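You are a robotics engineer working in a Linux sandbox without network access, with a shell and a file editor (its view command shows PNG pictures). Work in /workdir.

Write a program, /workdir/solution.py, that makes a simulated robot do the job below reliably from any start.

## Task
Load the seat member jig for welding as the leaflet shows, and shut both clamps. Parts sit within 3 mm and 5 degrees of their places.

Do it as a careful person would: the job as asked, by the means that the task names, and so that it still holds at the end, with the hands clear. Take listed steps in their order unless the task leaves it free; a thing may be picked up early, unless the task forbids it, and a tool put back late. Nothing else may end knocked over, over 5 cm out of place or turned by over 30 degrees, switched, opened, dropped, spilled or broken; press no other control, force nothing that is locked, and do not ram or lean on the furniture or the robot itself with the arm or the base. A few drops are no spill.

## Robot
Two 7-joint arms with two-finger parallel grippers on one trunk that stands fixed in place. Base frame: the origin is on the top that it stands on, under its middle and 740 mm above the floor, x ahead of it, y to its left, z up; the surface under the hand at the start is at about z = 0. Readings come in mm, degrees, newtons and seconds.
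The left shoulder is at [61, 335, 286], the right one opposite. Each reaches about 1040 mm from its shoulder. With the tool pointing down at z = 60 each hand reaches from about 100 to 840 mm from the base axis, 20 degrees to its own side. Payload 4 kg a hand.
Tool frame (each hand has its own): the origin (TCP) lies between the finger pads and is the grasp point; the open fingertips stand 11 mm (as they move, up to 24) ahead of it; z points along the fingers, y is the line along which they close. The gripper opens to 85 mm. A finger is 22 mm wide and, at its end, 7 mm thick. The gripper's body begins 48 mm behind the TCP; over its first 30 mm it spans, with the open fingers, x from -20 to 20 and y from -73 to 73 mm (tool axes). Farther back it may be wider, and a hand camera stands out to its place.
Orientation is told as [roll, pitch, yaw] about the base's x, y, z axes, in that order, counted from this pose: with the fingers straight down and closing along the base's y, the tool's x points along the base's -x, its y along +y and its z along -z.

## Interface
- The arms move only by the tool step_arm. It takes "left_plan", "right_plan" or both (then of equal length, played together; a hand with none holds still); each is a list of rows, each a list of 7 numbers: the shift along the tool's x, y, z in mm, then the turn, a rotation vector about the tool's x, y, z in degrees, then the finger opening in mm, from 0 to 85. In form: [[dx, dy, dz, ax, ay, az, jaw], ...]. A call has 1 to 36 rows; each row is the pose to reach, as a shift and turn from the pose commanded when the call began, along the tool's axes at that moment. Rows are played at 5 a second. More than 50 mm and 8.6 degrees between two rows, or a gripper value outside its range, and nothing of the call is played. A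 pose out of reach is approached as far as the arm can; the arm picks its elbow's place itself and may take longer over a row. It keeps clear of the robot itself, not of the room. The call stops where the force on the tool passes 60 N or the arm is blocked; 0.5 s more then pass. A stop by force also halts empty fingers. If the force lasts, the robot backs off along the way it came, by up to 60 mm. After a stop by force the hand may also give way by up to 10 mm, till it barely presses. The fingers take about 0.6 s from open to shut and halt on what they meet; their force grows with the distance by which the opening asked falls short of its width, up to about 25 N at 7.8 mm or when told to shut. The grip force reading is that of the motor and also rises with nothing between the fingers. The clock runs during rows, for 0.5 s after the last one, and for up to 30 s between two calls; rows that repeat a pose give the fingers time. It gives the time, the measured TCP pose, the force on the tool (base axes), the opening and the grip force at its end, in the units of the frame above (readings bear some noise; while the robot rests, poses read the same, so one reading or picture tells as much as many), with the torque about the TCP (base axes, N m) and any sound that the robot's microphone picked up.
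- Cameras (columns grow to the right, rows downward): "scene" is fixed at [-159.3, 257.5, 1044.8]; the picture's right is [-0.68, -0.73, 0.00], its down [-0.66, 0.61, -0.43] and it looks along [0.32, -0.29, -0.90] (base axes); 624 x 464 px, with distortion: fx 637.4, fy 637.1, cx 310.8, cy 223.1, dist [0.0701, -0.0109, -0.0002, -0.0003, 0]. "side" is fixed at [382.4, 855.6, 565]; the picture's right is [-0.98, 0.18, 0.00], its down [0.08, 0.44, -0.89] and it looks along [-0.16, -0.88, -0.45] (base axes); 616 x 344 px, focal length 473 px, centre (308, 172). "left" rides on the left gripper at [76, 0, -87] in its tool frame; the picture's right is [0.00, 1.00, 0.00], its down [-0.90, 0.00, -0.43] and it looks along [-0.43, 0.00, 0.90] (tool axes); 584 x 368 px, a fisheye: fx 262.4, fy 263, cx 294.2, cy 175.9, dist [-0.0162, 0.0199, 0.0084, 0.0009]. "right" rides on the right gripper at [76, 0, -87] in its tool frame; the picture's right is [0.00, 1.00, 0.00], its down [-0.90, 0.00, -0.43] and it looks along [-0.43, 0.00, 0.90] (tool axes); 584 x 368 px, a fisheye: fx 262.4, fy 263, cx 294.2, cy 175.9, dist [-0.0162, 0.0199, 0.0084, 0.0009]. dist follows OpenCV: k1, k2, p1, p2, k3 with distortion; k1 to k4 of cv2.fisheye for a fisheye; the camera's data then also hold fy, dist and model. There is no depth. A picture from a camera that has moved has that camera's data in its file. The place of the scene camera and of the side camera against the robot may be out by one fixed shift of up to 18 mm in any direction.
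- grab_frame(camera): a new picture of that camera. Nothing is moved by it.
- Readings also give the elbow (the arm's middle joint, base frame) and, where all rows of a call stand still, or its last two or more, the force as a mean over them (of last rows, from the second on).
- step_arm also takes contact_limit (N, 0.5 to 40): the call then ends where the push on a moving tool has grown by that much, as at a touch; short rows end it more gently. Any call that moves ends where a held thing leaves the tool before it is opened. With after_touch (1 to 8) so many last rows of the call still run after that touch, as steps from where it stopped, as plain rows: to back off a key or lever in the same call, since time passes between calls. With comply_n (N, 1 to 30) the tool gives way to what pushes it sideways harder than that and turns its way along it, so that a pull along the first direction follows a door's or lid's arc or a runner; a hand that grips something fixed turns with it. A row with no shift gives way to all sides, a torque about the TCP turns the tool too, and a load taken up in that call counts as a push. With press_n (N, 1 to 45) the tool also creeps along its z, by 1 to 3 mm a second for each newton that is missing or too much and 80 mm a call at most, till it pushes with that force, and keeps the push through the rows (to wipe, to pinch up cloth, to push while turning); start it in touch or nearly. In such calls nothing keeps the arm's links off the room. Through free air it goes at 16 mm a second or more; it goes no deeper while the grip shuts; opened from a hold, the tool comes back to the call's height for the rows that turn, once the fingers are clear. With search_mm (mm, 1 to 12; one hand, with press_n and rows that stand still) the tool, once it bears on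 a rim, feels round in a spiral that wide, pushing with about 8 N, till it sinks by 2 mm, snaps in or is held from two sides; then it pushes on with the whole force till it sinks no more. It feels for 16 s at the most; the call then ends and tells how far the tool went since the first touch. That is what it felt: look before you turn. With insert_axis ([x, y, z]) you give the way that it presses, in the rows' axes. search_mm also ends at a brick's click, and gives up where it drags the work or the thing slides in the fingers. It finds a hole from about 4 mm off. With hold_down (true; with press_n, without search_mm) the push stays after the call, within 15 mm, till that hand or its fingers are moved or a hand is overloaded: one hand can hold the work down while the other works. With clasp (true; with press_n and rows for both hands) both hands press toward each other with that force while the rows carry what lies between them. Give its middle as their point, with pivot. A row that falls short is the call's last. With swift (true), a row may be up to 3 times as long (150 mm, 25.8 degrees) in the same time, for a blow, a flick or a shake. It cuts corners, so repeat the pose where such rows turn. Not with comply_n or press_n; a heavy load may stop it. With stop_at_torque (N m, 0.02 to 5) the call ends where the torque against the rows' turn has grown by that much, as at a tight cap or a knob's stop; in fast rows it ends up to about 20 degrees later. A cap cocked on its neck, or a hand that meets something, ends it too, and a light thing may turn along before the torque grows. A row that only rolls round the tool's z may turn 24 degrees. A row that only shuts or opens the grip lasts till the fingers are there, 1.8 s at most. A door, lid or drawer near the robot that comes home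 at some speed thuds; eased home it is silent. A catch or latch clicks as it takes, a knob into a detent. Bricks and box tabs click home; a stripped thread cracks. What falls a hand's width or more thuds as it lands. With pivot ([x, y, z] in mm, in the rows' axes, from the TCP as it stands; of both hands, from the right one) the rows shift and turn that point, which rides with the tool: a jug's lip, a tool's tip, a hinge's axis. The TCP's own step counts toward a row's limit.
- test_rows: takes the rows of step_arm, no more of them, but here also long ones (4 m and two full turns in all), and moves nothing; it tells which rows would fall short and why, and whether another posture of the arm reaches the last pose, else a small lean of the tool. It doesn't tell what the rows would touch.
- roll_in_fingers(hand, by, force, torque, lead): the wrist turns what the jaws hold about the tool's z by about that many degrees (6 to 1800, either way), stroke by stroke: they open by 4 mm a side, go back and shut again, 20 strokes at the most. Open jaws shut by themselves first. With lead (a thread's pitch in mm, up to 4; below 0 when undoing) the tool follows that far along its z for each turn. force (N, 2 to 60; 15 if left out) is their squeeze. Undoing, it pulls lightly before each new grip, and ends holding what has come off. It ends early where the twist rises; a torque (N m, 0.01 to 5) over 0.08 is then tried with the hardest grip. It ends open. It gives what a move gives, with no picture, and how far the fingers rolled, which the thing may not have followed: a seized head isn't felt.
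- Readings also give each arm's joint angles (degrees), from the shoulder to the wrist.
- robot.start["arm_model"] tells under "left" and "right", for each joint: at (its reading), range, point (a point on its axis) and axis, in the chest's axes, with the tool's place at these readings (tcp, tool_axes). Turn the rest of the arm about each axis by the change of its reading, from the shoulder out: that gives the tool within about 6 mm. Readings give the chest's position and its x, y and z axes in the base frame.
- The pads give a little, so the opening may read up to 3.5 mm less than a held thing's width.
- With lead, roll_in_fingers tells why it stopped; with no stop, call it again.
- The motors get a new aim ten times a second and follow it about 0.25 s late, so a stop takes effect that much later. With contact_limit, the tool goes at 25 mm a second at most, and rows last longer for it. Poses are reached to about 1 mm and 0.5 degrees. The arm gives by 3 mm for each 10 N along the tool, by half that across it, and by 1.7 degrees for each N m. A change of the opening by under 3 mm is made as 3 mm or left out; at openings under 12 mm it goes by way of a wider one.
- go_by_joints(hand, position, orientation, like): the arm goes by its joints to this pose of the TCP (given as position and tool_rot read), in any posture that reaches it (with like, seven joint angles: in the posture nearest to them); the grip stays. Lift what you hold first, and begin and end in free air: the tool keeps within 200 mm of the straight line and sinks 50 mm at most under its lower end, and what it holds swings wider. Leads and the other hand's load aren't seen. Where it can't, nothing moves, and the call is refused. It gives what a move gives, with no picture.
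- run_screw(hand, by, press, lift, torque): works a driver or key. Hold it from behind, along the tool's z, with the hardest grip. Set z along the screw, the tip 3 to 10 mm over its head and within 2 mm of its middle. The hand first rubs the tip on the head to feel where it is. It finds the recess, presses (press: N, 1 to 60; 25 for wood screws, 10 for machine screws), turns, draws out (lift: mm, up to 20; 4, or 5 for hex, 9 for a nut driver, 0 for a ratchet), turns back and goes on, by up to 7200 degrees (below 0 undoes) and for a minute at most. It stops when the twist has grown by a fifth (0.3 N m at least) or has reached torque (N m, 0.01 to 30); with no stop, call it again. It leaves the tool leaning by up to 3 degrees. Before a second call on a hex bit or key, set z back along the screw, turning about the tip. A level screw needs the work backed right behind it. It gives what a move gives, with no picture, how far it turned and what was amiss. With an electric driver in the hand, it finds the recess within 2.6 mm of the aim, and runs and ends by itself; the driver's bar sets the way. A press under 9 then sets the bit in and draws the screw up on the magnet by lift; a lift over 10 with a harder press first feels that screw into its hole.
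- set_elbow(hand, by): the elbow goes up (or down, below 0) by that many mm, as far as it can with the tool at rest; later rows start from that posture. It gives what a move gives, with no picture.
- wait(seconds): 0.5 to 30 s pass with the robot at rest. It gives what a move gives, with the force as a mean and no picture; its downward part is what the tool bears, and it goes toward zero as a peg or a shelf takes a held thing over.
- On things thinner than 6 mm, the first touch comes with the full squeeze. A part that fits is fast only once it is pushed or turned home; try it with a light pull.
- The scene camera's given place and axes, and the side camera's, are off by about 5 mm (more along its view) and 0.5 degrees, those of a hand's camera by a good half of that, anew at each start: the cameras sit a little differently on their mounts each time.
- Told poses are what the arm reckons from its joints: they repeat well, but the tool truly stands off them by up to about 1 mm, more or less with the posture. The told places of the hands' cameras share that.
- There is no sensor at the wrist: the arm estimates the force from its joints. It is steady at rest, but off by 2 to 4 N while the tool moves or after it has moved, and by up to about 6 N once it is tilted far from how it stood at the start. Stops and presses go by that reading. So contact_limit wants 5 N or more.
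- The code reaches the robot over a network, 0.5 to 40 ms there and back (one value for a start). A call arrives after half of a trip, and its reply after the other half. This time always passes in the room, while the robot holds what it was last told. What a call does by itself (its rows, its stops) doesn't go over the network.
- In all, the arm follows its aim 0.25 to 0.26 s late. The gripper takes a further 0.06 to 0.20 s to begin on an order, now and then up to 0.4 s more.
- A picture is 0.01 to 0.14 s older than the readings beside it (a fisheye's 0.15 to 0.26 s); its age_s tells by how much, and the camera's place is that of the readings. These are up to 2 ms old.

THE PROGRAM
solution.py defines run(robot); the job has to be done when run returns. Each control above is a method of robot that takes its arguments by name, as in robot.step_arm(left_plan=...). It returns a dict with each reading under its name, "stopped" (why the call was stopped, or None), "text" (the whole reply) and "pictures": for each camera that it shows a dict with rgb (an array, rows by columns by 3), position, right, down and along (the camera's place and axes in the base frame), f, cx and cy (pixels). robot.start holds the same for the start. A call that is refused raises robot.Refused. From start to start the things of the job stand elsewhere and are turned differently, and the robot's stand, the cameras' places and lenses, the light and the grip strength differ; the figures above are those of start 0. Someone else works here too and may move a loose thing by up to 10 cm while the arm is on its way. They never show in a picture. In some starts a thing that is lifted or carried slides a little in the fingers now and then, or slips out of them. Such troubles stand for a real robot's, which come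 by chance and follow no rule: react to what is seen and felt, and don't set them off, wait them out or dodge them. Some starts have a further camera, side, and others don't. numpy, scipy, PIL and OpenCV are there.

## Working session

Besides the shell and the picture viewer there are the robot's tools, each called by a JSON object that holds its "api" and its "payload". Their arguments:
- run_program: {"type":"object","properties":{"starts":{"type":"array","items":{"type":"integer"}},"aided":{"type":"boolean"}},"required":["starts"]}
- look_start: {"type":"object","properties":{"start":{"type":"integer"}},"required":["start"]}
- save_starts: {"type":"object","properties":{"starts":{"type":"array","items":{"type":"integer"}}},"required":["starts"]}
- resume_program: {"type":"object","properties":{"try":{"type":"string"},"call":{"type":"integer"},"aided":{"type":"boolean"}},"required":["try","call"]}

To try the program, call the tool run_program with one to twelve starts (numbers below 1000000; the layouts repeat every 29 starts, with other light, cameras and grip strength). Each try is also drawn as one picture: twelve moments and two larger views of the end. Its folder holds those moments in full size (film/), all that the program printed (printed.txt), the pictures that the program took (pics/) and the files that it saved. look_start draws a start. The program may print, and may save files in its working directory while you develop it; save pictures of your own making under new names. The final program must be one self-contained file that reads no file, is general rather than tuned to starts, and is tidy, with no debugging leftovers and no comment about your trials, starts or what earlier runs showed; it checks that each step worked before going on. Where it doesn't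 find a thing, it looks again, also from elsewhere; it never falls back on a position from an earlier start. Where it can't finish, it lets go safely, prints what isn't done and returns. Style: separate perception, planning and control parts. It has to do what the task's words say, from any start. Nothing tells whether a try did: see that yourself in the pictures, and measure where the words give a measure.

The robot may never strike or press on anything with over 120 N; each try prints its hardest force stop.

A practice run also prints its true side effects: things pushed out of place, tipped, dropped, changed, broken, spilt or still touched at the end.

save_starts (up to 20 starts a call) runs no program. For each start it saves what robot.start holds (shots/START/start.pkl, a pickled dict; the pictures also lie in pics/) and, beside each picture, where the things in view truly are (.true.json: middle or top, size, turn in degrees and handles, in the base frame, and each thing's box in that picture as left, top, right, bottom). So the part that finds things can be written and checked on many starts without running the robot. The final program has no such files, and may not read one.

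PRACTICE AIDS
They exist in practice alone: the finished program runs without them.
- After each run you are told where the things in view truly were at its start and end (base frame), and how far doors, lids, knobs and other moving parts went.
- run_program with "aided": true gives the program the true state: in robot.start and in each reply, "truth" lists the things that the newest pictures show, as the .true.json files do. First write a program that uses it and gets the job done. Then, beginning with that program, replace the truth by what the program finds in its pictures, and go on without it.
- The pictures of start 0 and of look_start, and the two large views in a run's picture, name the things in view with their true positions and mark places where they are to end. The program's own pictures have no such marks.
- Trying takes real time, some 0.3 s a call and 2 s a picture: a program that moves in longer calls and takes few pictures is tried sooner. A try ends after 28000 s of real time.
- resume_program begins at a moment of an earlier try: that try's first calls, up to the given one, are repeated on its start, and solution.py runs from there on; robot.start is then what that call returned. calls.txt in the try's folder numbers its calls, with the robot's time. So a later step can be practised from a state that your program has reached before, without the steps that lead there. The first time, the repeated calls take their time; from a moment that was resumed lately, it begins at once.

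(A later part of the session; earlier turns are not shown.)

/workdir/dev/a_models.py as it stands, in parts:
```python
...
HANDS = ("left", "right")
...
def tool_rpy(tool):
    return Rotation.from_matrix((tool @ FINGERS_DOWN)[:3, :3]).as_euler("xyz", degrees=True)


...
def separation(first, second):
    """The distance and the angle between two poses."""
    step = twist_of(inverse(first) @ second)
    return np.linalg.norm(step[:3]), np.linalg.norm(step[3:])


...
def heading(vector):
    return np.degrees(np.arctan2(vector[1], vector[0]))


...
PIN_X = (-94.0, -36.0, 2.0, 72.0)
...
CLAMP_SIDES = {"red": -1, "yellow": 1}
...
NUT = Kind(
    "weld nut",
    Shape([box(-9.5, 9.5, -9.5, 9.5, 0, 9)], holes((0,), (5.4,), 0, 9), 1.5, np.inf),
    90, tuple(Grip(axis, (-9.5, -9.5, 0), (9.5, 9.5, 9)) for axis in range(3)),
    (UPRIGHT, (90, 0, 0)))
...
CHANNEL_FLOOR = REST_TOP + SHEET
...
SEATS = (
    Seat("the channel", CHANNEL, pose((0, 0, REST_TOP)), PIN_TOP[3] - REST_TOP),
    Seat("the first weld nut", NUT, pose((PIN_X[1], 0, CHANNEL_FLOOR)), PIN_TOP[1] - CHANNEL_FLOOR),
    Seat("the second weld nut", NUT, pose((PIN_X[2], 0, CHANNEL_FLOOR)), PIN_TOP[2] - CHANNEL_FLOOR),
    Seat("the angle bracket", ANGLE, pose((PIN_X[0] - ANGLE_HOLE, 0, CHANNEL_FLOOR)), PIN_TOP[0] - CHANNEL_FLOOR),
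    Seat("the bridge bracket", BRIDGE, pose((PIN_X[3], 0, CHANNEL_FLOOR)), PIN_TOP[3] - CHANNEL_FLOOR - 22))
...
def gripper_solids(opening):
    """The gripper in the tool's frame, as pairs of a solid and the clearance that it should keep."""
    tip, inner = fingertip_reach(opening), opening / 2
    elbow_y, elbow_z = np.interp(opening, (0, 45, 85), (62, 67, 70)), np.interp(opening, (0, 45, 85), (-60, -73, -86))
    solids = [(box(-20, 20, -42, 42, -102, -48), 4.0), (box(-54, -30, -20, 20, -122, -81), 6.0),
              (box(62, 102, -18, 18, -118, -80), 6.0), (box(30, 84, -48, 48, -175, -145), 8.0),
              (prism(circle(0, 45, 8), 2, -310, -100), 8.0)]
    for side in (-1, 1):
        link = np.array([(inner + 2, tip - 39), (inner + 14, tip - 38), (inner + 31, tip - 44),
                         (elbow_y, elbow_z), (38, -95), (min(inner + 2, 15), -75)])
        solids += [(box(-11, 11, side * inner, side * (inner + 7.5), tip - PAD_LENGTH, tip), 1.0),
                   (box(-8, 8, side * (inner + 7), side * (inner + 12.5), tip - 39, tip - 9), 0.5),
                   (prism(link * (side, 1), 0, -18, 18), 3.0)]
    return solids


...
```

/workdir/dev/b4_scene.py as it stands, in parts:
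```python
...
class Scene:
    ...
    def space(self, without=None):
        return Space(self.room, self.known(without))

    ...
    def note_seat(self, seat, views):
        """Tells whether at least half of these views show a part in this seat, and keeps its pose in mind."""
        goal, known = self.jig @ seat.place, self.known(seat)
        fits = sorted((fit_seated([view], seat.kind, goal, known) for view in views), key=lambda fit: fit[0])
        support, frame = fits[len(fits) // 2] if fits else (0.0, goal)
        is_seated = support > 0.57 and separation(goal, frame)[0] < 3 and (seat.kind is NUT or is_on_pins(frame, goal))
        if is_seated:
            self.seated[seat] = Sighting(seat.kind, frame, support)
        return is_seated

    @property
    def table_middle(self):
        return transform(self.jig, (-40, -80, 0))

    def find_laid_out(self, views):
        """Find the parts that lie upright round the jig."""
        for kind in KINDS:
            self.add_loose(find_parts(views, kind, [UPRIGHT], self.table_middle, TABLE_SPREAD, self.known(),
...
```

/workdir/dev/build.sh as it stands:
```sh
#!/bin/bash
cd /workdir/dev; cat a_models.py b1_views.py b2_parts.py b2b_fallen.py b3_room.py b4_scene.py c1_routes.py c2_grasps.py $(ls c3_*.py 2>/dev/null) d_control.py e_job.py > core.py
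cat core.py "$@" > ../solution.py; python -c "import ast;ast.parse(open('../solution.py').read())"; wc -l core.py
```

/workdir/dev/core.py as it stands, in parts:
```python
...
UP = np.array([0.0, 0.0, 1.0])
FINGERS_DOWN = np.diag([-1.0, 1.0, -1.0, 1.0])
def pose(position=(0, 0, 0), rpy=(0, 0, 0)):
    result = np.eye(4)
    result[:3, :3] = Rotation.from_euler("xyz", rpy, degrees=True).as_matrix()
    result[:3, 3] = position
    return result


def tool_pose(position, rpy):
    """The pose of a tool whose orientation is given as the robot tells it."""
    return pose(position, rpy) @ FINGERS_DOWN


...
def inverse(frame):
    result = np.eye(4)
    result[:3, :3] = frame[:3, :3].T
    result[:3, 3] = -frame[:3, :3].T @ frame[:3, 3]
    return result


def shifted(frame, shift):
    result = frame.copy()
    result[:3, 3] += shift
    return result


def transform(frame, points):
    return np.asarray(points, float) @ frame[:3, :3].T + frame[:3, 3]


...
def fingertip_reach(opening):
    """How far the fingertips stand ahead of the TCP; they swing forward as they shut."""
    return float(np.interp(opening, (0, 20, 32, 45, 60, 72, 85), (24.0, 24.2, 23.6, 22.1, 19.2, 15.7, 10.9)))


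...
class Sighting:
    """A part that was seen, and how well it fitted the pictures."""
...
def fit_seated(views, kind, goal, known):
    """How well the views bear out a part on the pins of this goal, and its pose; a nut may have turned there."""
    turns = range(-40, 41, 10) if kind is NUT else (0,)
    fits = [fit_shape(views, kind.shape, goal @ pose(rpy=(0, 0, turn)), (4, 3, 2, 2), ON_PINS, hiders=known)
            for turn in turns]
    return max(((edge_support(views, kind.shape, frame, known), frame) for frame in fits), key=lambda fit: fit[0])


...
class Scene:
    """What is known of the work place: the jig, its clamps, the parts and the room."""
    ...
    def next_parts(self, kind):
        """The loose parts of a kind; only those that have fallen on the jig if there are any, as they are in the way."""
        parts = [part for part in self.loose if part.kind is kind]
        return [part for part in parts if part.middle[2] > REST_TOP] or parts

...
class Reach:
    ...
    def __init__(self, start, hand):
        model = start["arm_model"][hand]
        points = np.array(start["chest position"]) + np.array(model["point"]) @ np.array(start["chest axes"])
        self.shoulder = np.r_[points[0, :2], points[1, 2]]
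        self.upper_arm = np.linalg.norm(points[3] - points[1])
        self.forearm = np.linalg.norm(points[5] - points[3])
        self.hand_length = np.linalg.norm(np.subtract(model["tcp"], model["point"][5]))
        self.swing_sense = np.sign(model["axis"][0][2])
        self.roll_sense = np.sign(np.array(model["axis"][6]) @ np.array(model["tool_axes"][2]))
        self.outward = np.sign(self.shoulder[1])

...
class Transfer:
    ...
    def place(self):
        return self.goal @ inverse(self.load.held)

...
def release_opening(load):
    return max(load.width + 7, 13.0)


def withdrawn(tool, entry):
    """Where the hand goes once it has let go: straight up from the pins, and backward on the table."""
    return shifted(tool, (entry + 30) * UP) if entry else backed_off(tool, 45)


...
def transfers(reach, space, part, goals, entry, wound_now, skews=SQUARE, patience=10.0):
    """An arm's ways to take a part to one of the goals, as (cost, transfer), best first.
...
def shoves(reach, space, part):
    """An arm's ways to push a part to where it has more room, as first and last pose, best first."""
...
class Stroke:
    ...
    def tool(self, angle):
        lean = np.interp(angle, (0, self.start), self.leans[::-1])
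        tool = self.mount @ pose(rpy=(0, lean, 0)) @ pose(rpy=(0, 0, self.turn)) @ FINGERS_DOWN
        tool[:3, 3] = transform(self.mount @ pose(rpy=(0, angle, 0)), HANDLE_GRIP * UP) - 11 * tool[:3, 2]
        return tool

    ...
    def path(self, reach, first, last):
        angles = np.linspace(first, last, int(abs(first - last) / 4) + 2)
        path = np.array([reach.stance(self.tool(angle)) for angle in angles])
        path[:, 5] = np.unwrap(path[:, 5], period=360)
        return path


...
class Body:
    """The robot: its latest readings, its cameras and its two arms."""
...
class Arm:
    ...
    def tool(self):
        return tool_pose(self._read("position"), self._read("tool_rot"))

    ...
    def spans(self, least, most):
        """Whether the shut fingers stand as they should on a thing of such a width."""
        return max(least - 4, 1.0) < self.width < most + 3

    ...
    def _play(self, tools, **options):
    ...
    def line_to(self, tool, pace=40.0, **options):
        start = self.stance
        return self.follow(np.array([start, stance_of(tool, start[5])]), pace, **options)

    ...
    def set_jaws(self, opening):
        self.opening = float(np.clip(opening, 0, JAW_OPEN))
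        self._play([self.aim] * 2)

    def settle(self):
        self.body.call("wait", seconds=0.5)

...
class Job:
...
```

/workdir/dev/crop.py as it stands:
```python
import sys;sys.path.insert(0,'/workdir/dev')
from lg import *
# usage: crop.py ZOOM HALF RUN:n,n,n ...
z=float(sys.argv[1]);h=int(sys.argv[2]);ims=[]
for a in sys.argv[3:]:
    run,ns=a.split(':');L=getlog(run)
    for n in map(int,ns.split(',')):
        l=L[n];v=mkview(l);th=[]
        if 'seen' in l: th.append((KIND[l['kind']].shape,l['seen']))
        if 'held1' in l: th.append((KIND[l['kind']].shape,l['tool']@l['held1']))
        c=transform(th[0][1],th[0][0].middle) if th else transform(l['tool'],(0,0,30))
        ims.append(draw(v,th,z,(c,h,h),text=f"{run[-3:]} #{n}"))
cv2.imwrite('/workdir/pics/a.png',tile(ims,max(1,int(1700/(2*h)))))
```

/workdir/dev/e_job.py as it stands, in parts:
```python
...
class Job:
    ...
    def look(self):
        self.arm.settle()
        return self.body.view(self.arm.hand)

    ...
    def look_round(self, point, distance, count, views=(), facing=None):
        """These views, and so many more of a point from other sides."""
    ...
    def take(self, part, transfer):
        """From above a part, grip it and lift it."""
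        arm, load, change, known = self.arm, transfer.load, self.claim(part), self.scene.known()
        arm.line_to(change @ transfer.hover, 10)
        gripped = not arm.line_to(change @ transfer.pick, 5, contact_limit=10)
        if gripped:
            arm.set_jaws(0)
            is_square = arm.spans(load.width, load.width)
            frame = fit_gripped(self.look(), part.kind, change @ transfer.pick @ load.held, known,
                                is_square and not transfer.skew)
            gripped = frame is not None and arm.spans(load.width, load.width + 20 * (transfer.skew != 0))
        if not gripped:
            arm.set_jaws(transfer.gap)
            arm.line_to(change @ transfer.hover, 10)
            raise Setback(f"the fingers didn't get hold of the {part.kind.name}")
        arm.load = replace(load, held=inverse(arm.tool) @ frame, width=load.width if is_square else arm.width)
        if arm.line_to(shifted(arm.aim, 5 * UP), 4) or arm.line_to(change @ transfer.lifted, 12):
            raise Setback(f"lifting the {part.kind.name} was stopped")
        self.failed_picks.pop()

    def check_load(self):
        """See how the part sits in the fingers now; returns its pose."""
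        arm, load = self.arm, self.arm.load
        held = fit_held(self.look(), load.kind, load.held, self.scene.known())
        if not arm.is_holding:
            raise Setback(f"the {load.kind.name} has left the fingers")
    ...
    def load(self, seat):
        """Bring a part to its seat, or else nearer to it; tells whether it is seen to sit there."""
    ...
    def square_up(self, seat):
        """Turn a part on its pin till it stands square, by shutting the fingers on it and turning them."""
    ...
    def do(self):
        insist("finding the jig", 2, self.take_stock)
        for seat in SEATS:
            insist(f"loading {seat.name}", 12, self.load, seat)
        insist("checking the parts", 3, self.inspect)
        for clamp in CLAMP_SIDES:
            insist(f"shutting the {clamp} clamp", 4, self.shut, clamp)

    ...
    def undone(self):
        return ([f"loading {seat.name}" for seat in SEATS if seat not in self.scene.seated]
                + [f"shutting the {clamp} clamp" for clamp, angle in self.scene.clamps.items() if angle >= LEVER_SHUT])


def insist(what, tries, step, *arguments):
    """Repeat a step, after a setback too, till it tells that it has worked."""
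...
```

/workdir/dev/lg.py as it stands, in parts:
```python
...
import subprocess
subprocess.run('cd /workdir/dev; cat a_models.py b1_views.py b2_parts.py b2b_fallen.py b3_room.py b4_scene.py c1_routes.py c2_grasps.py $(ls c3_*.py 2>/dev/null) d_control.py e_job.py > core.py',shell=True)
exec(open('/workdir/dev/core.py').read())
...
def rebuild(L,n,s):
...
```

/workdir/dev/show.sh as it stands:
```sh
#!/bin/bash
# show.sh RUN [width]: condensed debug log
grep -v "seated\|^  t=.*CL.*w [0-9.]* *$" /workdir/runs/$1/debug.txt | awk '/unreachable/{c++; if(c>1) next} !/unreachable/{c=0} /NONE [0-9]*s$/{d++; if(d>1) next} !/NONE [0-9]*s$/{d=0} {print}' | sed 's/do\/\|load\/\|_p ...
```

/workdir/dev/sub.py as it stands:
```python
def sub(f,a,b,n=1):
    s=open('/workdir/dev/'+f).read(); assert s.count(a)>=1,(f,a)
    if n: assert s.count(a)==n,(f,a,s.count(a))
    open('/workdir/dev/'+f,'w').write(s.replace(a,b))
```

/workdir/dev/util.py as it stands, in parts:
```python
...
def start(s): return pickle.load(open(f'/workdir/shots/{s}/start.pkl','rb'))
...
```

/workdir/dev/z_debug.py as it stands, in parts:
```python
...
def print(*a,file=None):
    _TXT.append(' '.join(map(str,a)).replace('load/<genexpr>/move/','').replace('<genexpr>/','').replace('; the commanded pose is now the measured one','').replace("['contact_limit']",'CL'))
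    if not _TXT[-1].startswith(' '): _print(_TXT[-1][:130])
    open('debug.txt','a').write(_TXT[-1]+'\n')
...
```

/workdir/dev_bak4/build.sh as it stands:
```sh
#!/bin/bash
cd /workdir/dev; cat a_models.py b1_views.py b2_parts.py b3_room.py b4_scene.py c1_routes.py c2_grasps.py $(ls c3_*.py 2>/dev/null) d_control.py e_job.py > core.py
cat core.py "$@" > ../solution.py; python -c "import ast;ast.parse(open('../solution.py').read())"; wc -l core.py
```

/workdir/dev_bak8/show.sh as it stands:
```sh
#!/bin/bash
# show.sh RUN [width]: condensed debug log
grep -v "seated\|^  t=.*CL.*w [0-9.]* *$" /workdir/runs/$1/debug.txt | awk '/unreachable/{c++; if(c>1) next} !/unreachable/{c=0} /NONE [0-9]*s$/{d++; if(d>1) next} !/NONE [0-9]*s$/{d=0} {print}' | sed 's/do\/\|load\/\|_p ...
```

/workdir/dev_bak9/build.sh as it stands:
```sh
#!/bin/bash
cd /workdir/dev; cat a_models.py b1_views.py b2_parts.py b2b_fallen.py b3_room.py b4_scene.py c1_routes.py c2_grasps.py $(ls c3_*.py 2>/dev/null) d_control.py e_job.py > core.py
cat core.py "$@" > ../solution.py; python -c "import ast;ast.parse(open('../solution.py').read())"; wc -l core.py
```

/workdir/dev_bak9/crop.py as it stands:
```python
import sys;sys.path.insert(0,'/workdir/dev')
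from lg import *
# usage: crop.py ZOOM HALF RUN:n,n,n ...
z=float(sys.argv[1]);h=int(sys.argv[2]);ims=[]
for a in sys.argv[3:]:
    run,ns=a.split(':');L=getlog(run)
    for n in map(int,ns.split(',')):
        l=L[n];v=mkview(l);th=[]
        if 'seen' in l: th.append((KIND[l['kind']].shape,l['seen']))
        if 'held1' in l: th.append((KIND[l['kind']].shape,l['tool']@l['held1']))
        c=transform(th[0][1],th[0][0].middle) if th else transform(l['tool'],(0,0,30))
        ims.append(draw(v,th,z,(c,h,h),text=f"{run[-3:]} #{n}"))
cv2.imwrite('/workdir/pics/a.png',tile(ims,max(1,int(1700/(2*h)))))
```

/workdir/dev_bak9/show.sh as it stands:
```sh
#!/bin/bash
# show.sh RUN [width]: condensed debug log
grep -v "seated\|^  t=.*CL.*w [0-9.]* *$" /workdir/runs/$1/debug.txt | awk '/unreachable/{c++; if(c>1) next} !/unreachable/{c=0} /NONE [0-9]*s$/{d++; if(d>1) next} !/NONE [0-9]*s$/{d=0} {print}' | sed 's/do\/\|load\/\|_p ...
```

```bash
cd /workdir/dev; cat > z_probe2.py <<'E'


np.set_printoptions(precision=1, suppress=True, linewidth=200)
def run(robot):
    import pickle
    r=robot.wait(seconds=0.5)
    for k in ('arm_model',):
        if k not in robot.start: robot.start[k]=_AM
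    robot.start.update({k:v for k,v in r.items() if k not in robot.start})
    b=Body(robot);a=b.arms['left'];jig=pose((434.7,413.5,0),(0,0,45))
    at=lambda z:tool_pose(transform(jig,(36,0,z)),(0,0,-135))
    a.line_to(shifted(a.aim,20*UP));a.line_to(at(130));a.line_to(at(90),10)
    for gap in (48,42,38,35,32,29,26,22,16):
        a.set_jaws(gap);a.line_to(at(80),5);a.settle();f0=a.force;out=[]
        for z in np.arange(77,60,-1.0):
            a._play([at(z)]*2,contact_limit=40);a.settle()
            out.append((z,round(a.tool[2,3],1),round((a.force-f0)[2],1)))
            if (a.force-f0)[2]>9: break
        w=a.width;zt=a.tool[2,3]
        print(gap,round(w,1),'tip z',round(zt-fingertip_reach(w),1),np.array(out[-3:]).tolist(),(a.force-f0),transform(inverse(jig),a.tool[:3,3]))
        a.aim=at(z);a.line_to(at(90),5)
E
python - <<'E'
import sys;sys.path.insert(0,'/workdir/dev')
from util import *
st=start(112%29)
open('/workdir/dev/z_am.py','w').write('\n_AM='+repr(st['arm_model'])+'\n')
E
./build.sh z_am.py z_probe2.py; head -c 300 z_am.py
```

```text
2517 core.py

_AM={'left': {'at': [-9.72, 10.07, 28.46, 87.83, -4.85, 83.34, -141.59], 'range': [[-175.0, 175.0], [-126.0, 126.0], [-175.0, 175.0], [2.0, 145.0], [-175.0, 175.0], [-117.0, 117.0], [-175.0, 175.0]], 'point': [[60.0, 330.0, -128.3], [59.1, 335.3, 0.0], [94.3, 347.8, 207.2], [134.4, 349.0, 413.8], [
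```

{"api": "resume_program", "payload": {"try": "027_start112", "call": 71, "aided": true}}

```text
start 112: the program ran to its end; ended at 390 s after 286 calls; force stops 0; side effects: none; picture: runs/028_start112/film.png
truly, at the start (base frame, mm): pressed channel middle [554.0, 205.0, 8.0], turned 87.0 degrees; dark angle bracket middle [309.0, 173.0, 21.0], turned 175.0 degrees; gold bridge bracket middle [662.0, 599.0, 13.0], turned 118.0 degrees; large weld nut middle [433.0, 88.0, 5.0], turned -9.0 degrees; large weld nut middle [191.0, 244.0, 5.0], turned -117.0 degrees; leaflet middle [332.0, 607.0, 133.0], turned 41.0 degrees; yellow hold-down clamp middle [583.0, 561.0, 75.0], turned to 95.0 degrees (shut 0.0, open 95.0); red hold-down clamp middle [287.0, 265.0, 74.0], turned to 95.0 degrees (shut 0.0, open 95.0); copper crown middle [194.0, -110.0, 11.0], turned 45.0 degrees; red scrap tray middle [145.0, 11.0, 14.0], turned 45.0 degrees
truly, at the end (base frame, mm): pressed channel middle [435.0, 414.0, 44.0], turned 45.0 degrees; dark angle bracket middle [309.0, 173.0, 21.0], turned 175.0 degrees; gold bridge bracket middle [662.0, 599.0, 13.0], turned 118.0 degrees; large weld nut middle [433.0, 88.0, 5.0], turned -9.0 degrees; large weld nut middle [191.0, 244.0, 5.0], turned -117.0 degrees; yellow hold-down clamp middle [583.0, 561.0, 75.0], turned to 95.0 degrees (shut 0.0, open 95.0); leaflet middle [332.0, 607.0, 133.0], turned 41.0 degrees; red hold-down clamp middle [287.0, 265.0, 74.0], turned to 95.0 degrees (shut 0.0, open 95.0)
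truly, parts that move: yellow hold-down clamp turns from 0 (shut) to 95 (open) degrees: 95 at the start, 95 to 95 on the way, 95 at the end; red hold-down clamp turns from 0 (shut) to 95 (open) degrees: 95 at the start, 95 to 95 on the way, 95 at the end
48 49.2 tip z 51.5 [[70.0, 72.9, 5.8], [69.0, 72.9, 8.0], [68.0, 72.8, 10.2]] [-2.6  0.2 10.2] [35.9 -0.1 72.8]
42 42.9 tip z 46.1 [[69.0, 73.3, 7.9], [68.0, 72.5, 8.4], [67.0, 68.4, 11.6]] [-1.6 -0.2 11.6] [36.8  0.4 68.4]
38 38.5 tip z 45.9 [[68.0, 68.9, 5.9], [67.0, 68.9, 7.8], [66.0, 68.8, 10.1]] [-3.8 -1.9 10.1] [36.  -0.2 68.8]
35 35.1 tip z 46.0 [[67.0, 69.2, 6.5], [66.0, 69.2, 8.7], [65.0, 69.2, 11.0]] [-2.5 -0.3 11. ] [36.3 -0.1 69.2]
32 31.8 tip z 46.0 [[68.0, 69.6, 5.4], [67.0, 69.6, 7.7], [66.0, 69.6, 9.7]] [-1.8  0.8  9.7] [36.2 -0.1 69.6]
29 29.2 tip z 45.6 [[66.0, 69.4, 6.1], [65.0, 69.3, 7.5], [64.0, 69.3, 10.7]] [-0.4  1.6 10.7] [36.5 -0.  69.3]
26 25.9 tip z 38.4 [[63.0, 63.7, 0.5], [62.0, 62.7, 0.8], [61.0, 62.3, 2.6]] [-1.3 -1.2  2.6] [36.1  0.1 62.3]
22 21.8 tip z 38.3 [[63.0, 62.7, -0.8], [62.0, 62.4, 1.9], [61.0, 62.4, 2.8]] [ 1.9 -0.7  2.8] [36.1  0.3 62.4]
16 15.9 tip z 38.4 [[63.0, 63.2, -0.5], [62.0, 62.7, 0.9], [61.0, 62.6, 2.2]] [-0.8 -1.5  2.2] [35.8 -0.1 62.6]
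```

```bash
cd /workdir/dev; cat > e7.py <<'E'
from sub import sub
sub('a_models.py','tip - 39, tip - 9), 0.5)','tip - 39, tip - 5.7), 0.5)')
sub('b4_scene.py','''        if is_seated:
            self.seated[seat] = Sighting(seat.kind, frame, support)
        return is_seated
''','''        if is_seated:
            frame = fit_seated(views, seat.kind, goal, known)[1] if len(views) > 1 else frame
            self.seated[seat] = Sighting(seat.kind, frame, support)
        return is_seated

    @property
    def turned_nuts(self):
        """The seats in which a nut doesn't stand square."""
        return [seat for seat, part in self.seated.items()
                if seat.kind is NUT and separation(part.frame, self.jig @ seat.place)[1] > 3.5]
''')
sub('e_job.py','''                arm.set_jaws(0)
                arm.line_to(transfer.place, 3)
                arm.set_jaws(release_opening(transfer.load))
            arm.line_to(withdrawn(arm.aim, seat.entry), 10)
            self.scene.note_seat(seat, [self.look()])

    def inspect(self):
        """Look at the nuts once more and square up one that has turned; tells whether they were seen."""
        scene = self.scene
        nuts = transform(scene.jig, ((PIN_X[1] + PIN_X[2]) / 2, 0, CHANNEL_FLOOR))
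        views = self.look_round(nuts, 170, 2, facing=heading(scene.jig[:3, 1]))
        for seat in (seat for seat in SEATS if seat.kind is NUT):
            scene.note_seat(seat, views)
            for _ in range(2):
                if separation(scene.seated[seat].frame, scene.jig @ seat.place)[1] > 3:
                    self.square_up(seat)
        return bool(views)
''','''                arm.set_jaws(0)
                if arm.spans(transfer.load.width, transfer.load.width):
                    arm.line_to(transfer.place, 3)
                arm.set_jaws(max(release_opening(transfer.load), arm.width + 4))
            arm.line_to(withdrawn(arm.aim, seat.entry), 10)

    def inspect(self):
        """Look at the seated nuts from two sides and square up any that has turned; tells whether they were seen."""
        scene = self.scene
        nuts = transform(scene.jig, ((PIN_X[1] + PIN_X[2]) / 2, 0, CHANNEL_FLOOR))
        for tries_left in (2, 1, 0):
            views = self.look_round(nuts, 170, 2, facing=heading(scene.jig[:3, 1]))
            for seat in [seat for seat in scene.seated if seat.kind is NUT]:
                scene.note_seat(seat, views)
            if not (scene.turned_nuts and tries_left):
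                return bool(views)
            for seat in scene.turned_nuts:
                self.square_up(seat)
''')
sub('e_job.py','''            insist(f"loading {seat.name}", 12, self.load, seat)
        insist("checking the parts", 3, self.inspect)
''','''            insist(f"loading {seat.name}", 12, self.load, seat)
            if self.scene.turned_nuts or seat is SEATS[-1]:
                insist("checking the nuts", 3, self.inspect)
''')
sub('e_job.py','''        return ([f"loading {seat.name}" for seat in SEATS if seat not in self.scene.seated]
''','''        return ([f"loading {seat.name}" for seat in SEATS if seat not in self.scene.seated]
                + [f"squaring {seat.name}" for seat in self.scene.turned_nuts]
''')
E
python e7.py; cat > t57.py <<'E'
from lg import *
# can a turned nut be squared, before and after the brackets are on?
for run,s in (('022_start207',207),('022_start206',206)):
    L=pickle.load(open(f'/workdir/runs/{run}/log.pkl','rb'));sc,R=rebuild(L,len(L)-1,s);sc.loose=[];sc.clamps=dict.fromkeys(CLAMP_SIDES,95.)
    for upto in (3,5):
      for seat in SEATS[1:3]:
        out=[]
        for turn in (6,20,-35):
            sc.seated={x:Sighting(x.kind,sc.jig@x.place,1) for x in SEATS[:upto]}
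            p=sc.seated[seat]=Sighting(NUT,sc.jig@seat.place@pose(rpy=(0,0,turn)),1)
            t=time.process_time()
            o=[x for h in HANDS for x in itertools.islice(transfers(R[h],sc.space(p),p,[sc.jig@seat.place],seat.entry,0),1)]
            b=min(o,key=lambda x:x[0],default=None)
            out.append(f'{b[0]:.0f} {tool_rpy(inverse(sc.jig)@b[1].place).round()} z{transform(b[1].place,(0,0,24.2))[2]:.1f}' if b else 'NONE')
        print(s,upto,seat.name,out)
E
python t57.py; python t54.py | grep "(0, 0, 0) seat\|weld"
```

```text
207 3 the first weld nut ['9 [  0.  -0. -90.] z43.2', '9 [  0.  -0. -90.] z43.2', '9 [  0.  -0. -90.] z40.7']
207 3 the second weld nut ['9 [  0.  -0. -90.] z43.2', '9 [  0.  -0. -90.] z43.2', '9 [  0.  -0. -90.] z40.7']
207 5 the first weld nut ['13 [  0.   6. -90.] z44.3', '13 [-0. -6. 90.] z44.3', '13 [-0.  6. 90.] z44.3']
207 5 the second weld nut ['9 [  0.  -0. -90.] z43.2', '9 [  0.  -0. -90.] z43.2', '9 [  0.  -0. -90.] z43.2']
206 3 the first weld nut ['9 [ 0.  0. 90.] z43.2', '9 [ 0.  0. 90.] z43.2', '9 [ 0.  0. 90.] z40.7']
206 3 the second weld nut ['9 [ 0.  0. 90.] z43.2', '9 [ 0.  0. 90.] z43.2', '9 [ 0.  0. 90.] z40.7']
206 5 the first weld nut ['13 [-0. -6. 90.] z44.3', '12 [-0. -6. 90.] z44.3', '13 [ 0.  6. 90.] z44.3']
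206 5 the second weld nut ['9 [ 0.  0. 90.] z43.2', '9 [ 0.  0. 90.] z43.2', '10 [ 0.  0. 90.] z43.2']
207 channe (0, 0, 0) seat c2 0.09s 1 0.0 | seat c3 0.06s 1 0.1 | seat c2 0.03s 1 0.0 | seat c1 0.02s 1 0.0
207 bridge (0, 0, 0) seat c4 0.17s 1 0.7 | seat c10 0.12s 1 0.1 | seat c4 0.14s 1 0.7 | seat c10 0.13s 1 0.1
207 angle  (0, 0, 0) seat c2 0.08s 1 0.0 | seat c2 0.11s 1 0.1 | seat c1 0.03s 1 0.0 | seat c1 0.03s 1 0.0
207 weld n (0, 0, 0) seat c3 0.05s 1 0.0 | seat c3 0.05s 1 0.0 | seat c6 0.05s 1 0.1 | seat c3 0.05s 1 0.0
207 weld n (90, 0, 0) seat c23 0.04s 1 0.0 | NONE 0 0.0 | (0, 0, 0) c21 0.02s 1 0.0 | NONE 0 0.0
206 channe (0, 0, 0) seat c1 0.02s 1 0.0 | seat c2 0.03s 1 0.0 | seat c2 0.05s 1 0.0 | seat c2 0.04s 1 0.0
206 bridge (0, 0, 0) seat c1 0.03s 1 0.0 | seat c1 0.03s 1 0.0 | seat c1 0.03s 1 0.0 | seat c1 0.03s 1 0.0
206 angle  (0, 0, 0) seat c1 0.03s 1 0.0 | seat c1 0.02s 1 0.0 | seat c2 0.11s 1 0.1 | seat c2 0.03s 1 0.0
206 weld n (0, 0, 0) seat c3 0.05s 1 0.0 | seat c3 0.04s 1 0.0 | seat c3 0.04s 1 0.0 | seat c3 0.04s 1 0.0
206 weld n (90, 0, 0) seat c19 0.04s 1 0.0 | seat c22 0.02s 1 0.0 | seat c19 0.02s 1 0.0 | NONE 0 0.1
```

```bash
cd /workdir; dev/show.sh 027_start107 200 | sed -n 5,75p; cat > dev/z_turn.py <<'E'


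# ---- practice only: seat the nuts turned, to exercise the squaring
_odl2=Job.deliver
def _dl2(self,goal,entry):
    rng=np.random.default_rng(int(self.body.readings['t']*100))
    if entry and self.arm.load.kind is NUT: goal=goal@pose(rpy=(0,0,rng.choice([-1,1])*rng.uniform(8,40)))
    return _odl2(self,goal,entry)
Job.deliver=_dl2
_otn=Scene.turned_nuts.fget
Scene.turned_nuts=property(lambda self: [] if _J['job'].late and len(self.seated)<5 else _otn(self))
Job.late=property(lambda self:int(self.body.robot.start['left_position'][0]*10)%2)
E
```

```text
 #14 held channel change [ 0.1 0.1 0.1 0. -0.2 0. ] support 0.82 true-est [-1.1 -0.4 -0.1] tilt 0
 #15 held channel change [ 0.1 0.1 -0.4 0. -0.2 0. ] support 0.83 true-est [-2.1 -0.9 -0.1] tilt 0
 approach weld nut entry 19 goal tilt 0 4 left axis 0 skew 0 gap 41.0 [ 0. -30. 117.] [ -0. -30. 135.] 1s
 #17 confirm weld nut [-0.3 -1.5 -0. 0. 0. -4.1] 0.76
 #18 gripped weld nut [-0. -0.3 -0.1 -0. 0. -0. ] true-est [-1.3 1.9 0.7] tilt 0 support 0.71
INJECTED drop of weld nut at [-57. -16. 129.]
 #[22, 23] finds [] true {((-57.0, -11.0, 43.0), 0), ((-335.0, -114.0, 5.0), 0)}
 #[22, 23, 24, 25, 26] finds [('weld ', 0, [-57.0, -11.0, 41.0], 0.63)] true {((-57.0, -11.0, 43.0), 0), ((-335.0, -114.0, 5.0), 0)}
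 #[27, 28, 29] confirm_find ('weld ', 0, [-57.0, -11.0, 42.0], 0.65)
 approach weld nut entry 19 goal tilt 0 4 NONE 3s
 #30 confirm weld nut [-0.8 -0.1 -0. -0. -0. -9.5] 0.53
 shove ('weld ', 0, [-57.0, -11.0, 42.0], 0.65) True 1s
 #[34, 35] finds [] true {((-58.0, -12.0, 43.0), 0), ((-335.0, -114.0, 5.0), 0)}
 #[34, 35, 36, 37, 38] finds [('weld ', 0, [-57.0, -13.0, 42.0], 0.68), ('weld ', 90, [-57.0, -20.0, 53.0], 0.48), ('weld ', 90, [-51.0, -13.0, 49.0], 0.46)] true {((-58.0, -12.0, 43.0), 0), ((-335.0,
 #[39, 40, 41] confirm_find ('weld ', 0, [-57.0, -13.0, 42.0], 0.68)
 approach weld nut entry 19 goal tilt 0 4 NONE 2s
 #42 confirm weld nut [ 0.3 -0.5 0. -0. 0. 1.6] 0.75
 shove ('weld ', 0, [-57.0, -13.0, 42.0], 0.68) True 1s
 #[46, 47] finds [] true {((-56.0, -13.0, 43.0), 0), ((-335.0, -114.0, 5.0), 0)}
 #[46, 47, 48, 49, 50] finds [('weld ', 0, [-55.0, -14.0, 42.0], 0.61)] true {((-56.0, -13.0, 43.0), 0), ((-335.0, -114.0, 5.0), 0)}
 #[51, 52, 53] confirm_find ('weld ', 0, [-55.0, -14.0, 42.0], 0.66)
 approach weld nut entry 19 goal tilt 0 4 NONE 2s
 #54 confirm weld nut [-0.1 -0.2 0. -0. 0. 0.4] 0.7
 shove ('weld ', 0, [-55.0, -14.0, 42.0], 0.66) True 1s
 #[58, 59] finds [] true {((-53.0, -13.0, 43.0), 0), ((-335.0, -114.0, 5.0), 0)}
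 #[58, 59, 60, 61, 62] finds [('weld ', 0, [-53.0, -13.0, 42.0], 0.63)] true {((-53.0, -13.0, 43.0), 0), ((-335.0, -114.0, 5.0), 0)}
 #[63, 64, 65] confirm_find ('weld ', 0, [-53.0, -13.0, 42.0], 0.63)
 approach weld nut entry 19 goal tilt 0 4 NONE 3s
 #66 confirm weld nut [ 0.7 -0.5 -0. 0. 0. -1.5] 0.64
 shove ('weld ', 0, [-53.0, -13.0, 42.0], 0.63) True 1s
 #[70, 71] finds [] true {((-51.0, -13.0, 43.0), 0), ((-335.0, -114.0, 5.0), 0)}
 #[70, 71, 72, 73, 74] finds [('weld ', 0, [-50.0, -14.0, 43.0], 0.62)] true {((-51.0, -13.0, 43.0), 0), ((-335.0, -114.0, 5.0), 0)}
 #[75, 76, 77] confirm_find ('weld ', 0, [-51.0, -14.0, 43.0], 0.6)
 approach weld nut entry 19 goal tilt 0 4 NONE 3s
 #78 confirm weld nut [-0. -0.7 -0. -0. -0. -2.3] 0.67
 shove ('weld ', 0, [-51.0, -14.0, 43.0], 0.6) True 1s
 #[82, 83] finds [] true {((-49.0, -14.0, 43.0), 0), ((-335.0, -114.0, 5.0), 0)}
 #[82, 83, 84, 85, 86] finds [('weld ', 0, [-48.0, -16.0, 42.0], 0.65)] true {((-49.0, -14.0, 43.0), 0), ((-335.0, -114.0, 5.0), 0)}
 #[87, 88, 89] confirm_find ('weld ', 0, [-48.0, -15.0, 42.0], 0.64)
 approach weld nut entry 19 goal tilt 0 4 NONE 2s
 approach weld nut entry 0 goal tilt 0 12 right axis 0 skew -9 gap 33.738333307072004 [ 0. 36. -67.] [ 0. 36. -90.] 14s
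 #93 confirm weld nut [ 0.7 0.6 0. -0. -0. 2.4] 0.89
 #94 gripped weld nut [ 7.4 -3.9 -0. -0.1 0. -44.9] true-est [7.9 2.3 1.9] tilt 1 support 0.44
there is no way for the weld nut
 #95 held weld nut change [ 5. 0.2 -3.6 0.1 -8.1 -0.2] support 0.4 true-est [ 6.6 3.8 -4.1] tilt 1
 t=1225 recover/set_down/go/travel/right [] [450.2 229.7 93. ] [ -0.2 -0.1 -65.7] F [ 0.5 -0.2 -0.2] w 0.0 stopped in row 9 (right hand): the held thing left the tool
the right hand was stopped on its way: stopped in row 9 (right hand): the held thing left the tool
 #[96, 97] finds [('weld ', 0, [-154.0, -267.0, 4.0], 0.7)] true {((-154.0, -266.0, 5.0), 0), ((-335.0, -114.0, 5.0), 0)}
 #[98, 99, 100] confirm_find ('weld ', 0, [-154.0, -266.0, 5.0], 0.8)
 approach weld nut entry 19 goal tilt 0 4 left axis 0 skew 0 gap 41.0 [ 0. -6. 134.] [ -0. -6. 135.] 1s
 #101 confirm weld nut [-0.2 -0.2 -0. 0. 0. 3.3] 0.8
 #102 gripped weld nut NONE true-est [38.4 86.6 0.5] tilt 0 support 0.23
the fingers didn't get hold of the weld nut
 #[103, 104] finds [('weld ', 0, [-248.0, -83.0, 4.0], 0.67)] true {((-154.0, -266.0, 5.0), 0), ((-247.0, -82.0, 5.0), 0)}
 #[105, 106, 107] confirm_find ('weld ', 0, [-247.0, -83.0, 3.0], 0.66)
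 approach weld nut entry 19 goal tilt 0 4 left axis 1 skew 0 gap 41.0 [ 0. -0. -96.] [ 0. -0. -45.] 1s
 #108 confirm weld nut [ 0.6 -0.3 -0. 0. 0. 0.1] 0.81
 #109 gripped weld nut [-0.1 0.1 -0. 0. -0. -0. ] true-est [-0.7 0. 0.4] tilt 0 support 0.72
 #110 held weld nut change [ 0.1 0.1 0.9 -0. -0.2 0. ] support 0.66 true-est [-1.1 -0.6 -0. ] tilt 0
 #111 held weld nut change [-0.2 0. 1.3 -0. 0.7 0. ] support 0.73 true-est [-1.2 -0.1 0.8] tilt 0
 approach weld nut entry 19 goal tilt 0 4 left axis 1 skew 0 gap 41.0 [ -0. 0. -132.] [ 0. -0. -45.] 1s
 #113 confirm weld nut [-0.5 -0.5 0. -0. 0. -1.8] 0.84
 #114 gripped weld nut [ 0.1 -0. 0. -0. 0. -0. ] true-est [-1.1 1.2 1.8] tilt 0 support 0.63
 #115 held weld nut change [-0.2 0. 0.8 -0. 0.6 0. ] support 0.79 true-est [-1.9 0.2 2.6] tilt 0
 #116 held weld nut change [-0.1 0. -0.3 -0. 0.3 0. ] support 0.7 true-est [-1.6 0.1 2.4] tilt 0
 approach angle entry 24 goal tilt 0 1 left axis 0 skew 0 gap 24.7 [ -0. -0. -138.] [ 0. -0. -45.] 1s
 #118 confirm angle [-0.1 0.7 -0. 0. -0. -0.9] 0.68
 #119 gripped angle [ 0.3 0.2 -0. 0. -0. -0.2] true-est [-0.8 0.5 0.3] tilt 0 support 0.74
INJECTED drop of angle at [-113. -43. 175.]
 #[123, 124] finds [('angle', 0, [-237.0, -69.0, 21.0], 0.62)] true {((-238.0, -68.0, 21.0), 0)}
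 #[125, 126, 127] confirm_find ('angle', 0, [-237.0, -69.0, 19.0], 0.73)
```

```bash
cd /workdir; grep "shove" runs/027_start107/debug.txt | cut -c1-220 | head -14; cd dev; cat > t58.py <<'E'
from lg import *
L=pickle.load(open('/workdir/runs/027_start107/log.pkl','rb'))
for n in (30,42,54,66):
    sc,R=rebuild(L,n,107);J=inverse(sc.jig)
    part=sc.next_parts(NUT)[0];print(n,transform(J,part.middle),tool_rpy(J@part.frame@FINGERS_DOWN),[ (transform(J,t['centre']),t.get('turned',t.get('yaw'))) for t in L[n]['truth'] if 'nut' in t['name']][:2])
    for f,l in itertools.islice(shoves(R['left'],sc.space(part),part),4): print('   ',(J@f)[:3,3].round(1),(J@l)[:3,3].round(1),tool_rpy(J@f)[2].round())
E
python t58.py; python crop.py 4 210 027_start107:30,42,54,66
```

```text
  t=310 do/load/_sh/shove/line_to/_pl left CL [392.5 385.6  67.4] [-0.2  0.  29.5] F [ 0.9 -1.3  1.8] w 0.0 
  t=311 do/load/_sh/shove/line_to/_pl left CL [395.4 379.4  67.4] [-0.2  0.  29.5] F [-1.2 -0.6  0.5] w 0.0 
  shove ('weld ', 0, [-57.0, -11.0, 42.0], 0.65) True 1s
  t=487 do/load/_sh/shove/line_to/_pl left CL [386.5 353.9  67.7] [  0.1   0.1 120.9] F [-0.2 -1.4  1.2] w 0.0 
  t=488 do/load/_sh/shove/line_to/_pl left CL [391.9 357.2  67.7] [  0.2   0.1 120.9] F [-1.8 -2.3  0.9] w 0.0 
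  shove ('weld ', 0, [-57.0, -13.0, 42.0], 0.68) True 1s
  t=665 do/load/_sh/shove/line_to/_pl left CL [391.4 350.5  66.9] [  0.4   0.1 135. ] F [-0.6 -0.5  1.2] w 0.0 
  t=666 do/load/_sh/shove/line_to/_pl left CL [396.  355.8  67.3] [  0.4   0.2 135.1] F [-1.  -2.1  1.1] w 0.0 
  shove ('weld ', 0, [-55.0, -14.0, 42.0], 0.66) True 1s
  t=861 do/load/_sh/shove/line_to/_pl left CL [389.5 356.4  67.5] [ -0.1  -0.1 -60.3] F [0.5 0.6 1.9] w 0.0 
  t=862 do/load/_sh/shove/line_to/_pl left CL [395.2 360.2  67.8] [ -0.1  -0.1 -60.3] F [-2.3 -0.2 -1.5] w 0.0 
  shove ('weld ', 0, [-53.0, -13.0, 42.0], 0.63) True 1s
  t=1054 do/load/_sh/shove/line_to/_pl left CL [388.3 355.1  64.8] [  -0.1    0.2 -150.6] F [1.4 0.7 3.4] w 0.0 
  t=1055 do/load/_sh/shove/line_to/_pl left CL [394.2 358.2  65.2] [  -0.1    0.2 -150.6] F [-2.3 -0.3  2. ] w 0.0 
30 [-56.87 -10.9   41.72] [ -0.     0.   -92.87] [(array([-56.79, -10.55,  43.  ]), -47.0), (array([-334.78, -114.24,    5.  ]), -44.0)]
    [-56.9  12.8  67.2] [-56.9   5.8  67.2] -90.0
    [-56.9  12.8  67.2] [-56.9   5.8  67.2] 90.0
    [-58.5  11.6  67.2] [-56.7   4.8  67.2] 15.0
    [-58.5  11.6  67.2] [-56.7   4.8  67.2] -165.0
42 [-56.87 -12.67  42.04] [ -0.    -0.   174.22] [(array([-58.21, -11.96,  43.  ]), -50.0), (array([-334.78, -114.24,    5.  ]), -44.0)]
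    [-76.8  -7.3  67.5] [-70.1  -9.1  67.5] 75.0
    [-76.8  -7.3  67.5] [-70.1  -9.1  67.5] -105.0
    [-77.5 -12.6  67.5] [-70.5 -12.7  67.5] 90.0
    [-77.5 -12.6  67.5] [-70.5 -12.7  67.5] -90.0
54 [-55.25 -13.64  42.01] [ -0.    -0.   171.94] [(array([-56.09, -12.67,  43.  ]), -53.0), (array([-334.78, -114.24,    5.  ]), -44.0)]
    [-75.9 -13.6  67.5] [-68.9 -13.6  67.5] 90.0
    [-75.9 -13.6  67.5] [-68.9 -13.6  67.5] -90.0
    [-75.2  -8.3  67.5] [-68.4 -10.1  67.5] 75.0
    [-75.2  -8.3  67.5] [-68.4 -10.1  67.5] -105.0
66 [-52.69 -13.07  42.06] [ 0.    0.   -3.37] [(array([-53.26, -12.67,  43.  ]), -49.0), (array([-334.78, -114.24,    5.  ]), -44.0)]
    [-76.4 -13.   67.6] [-69.4 -13.1  67.6] -0.0
    [-76.4 -13.   67.6] [-69.4 -13.1  67.6] 180.0
    [-77.   -6.5  67.6] [-70.2  -8.3  67.6] 165.0
    [-77.   -6.5  67.6] [-70.2  -8.3  67.6] -15.0
```

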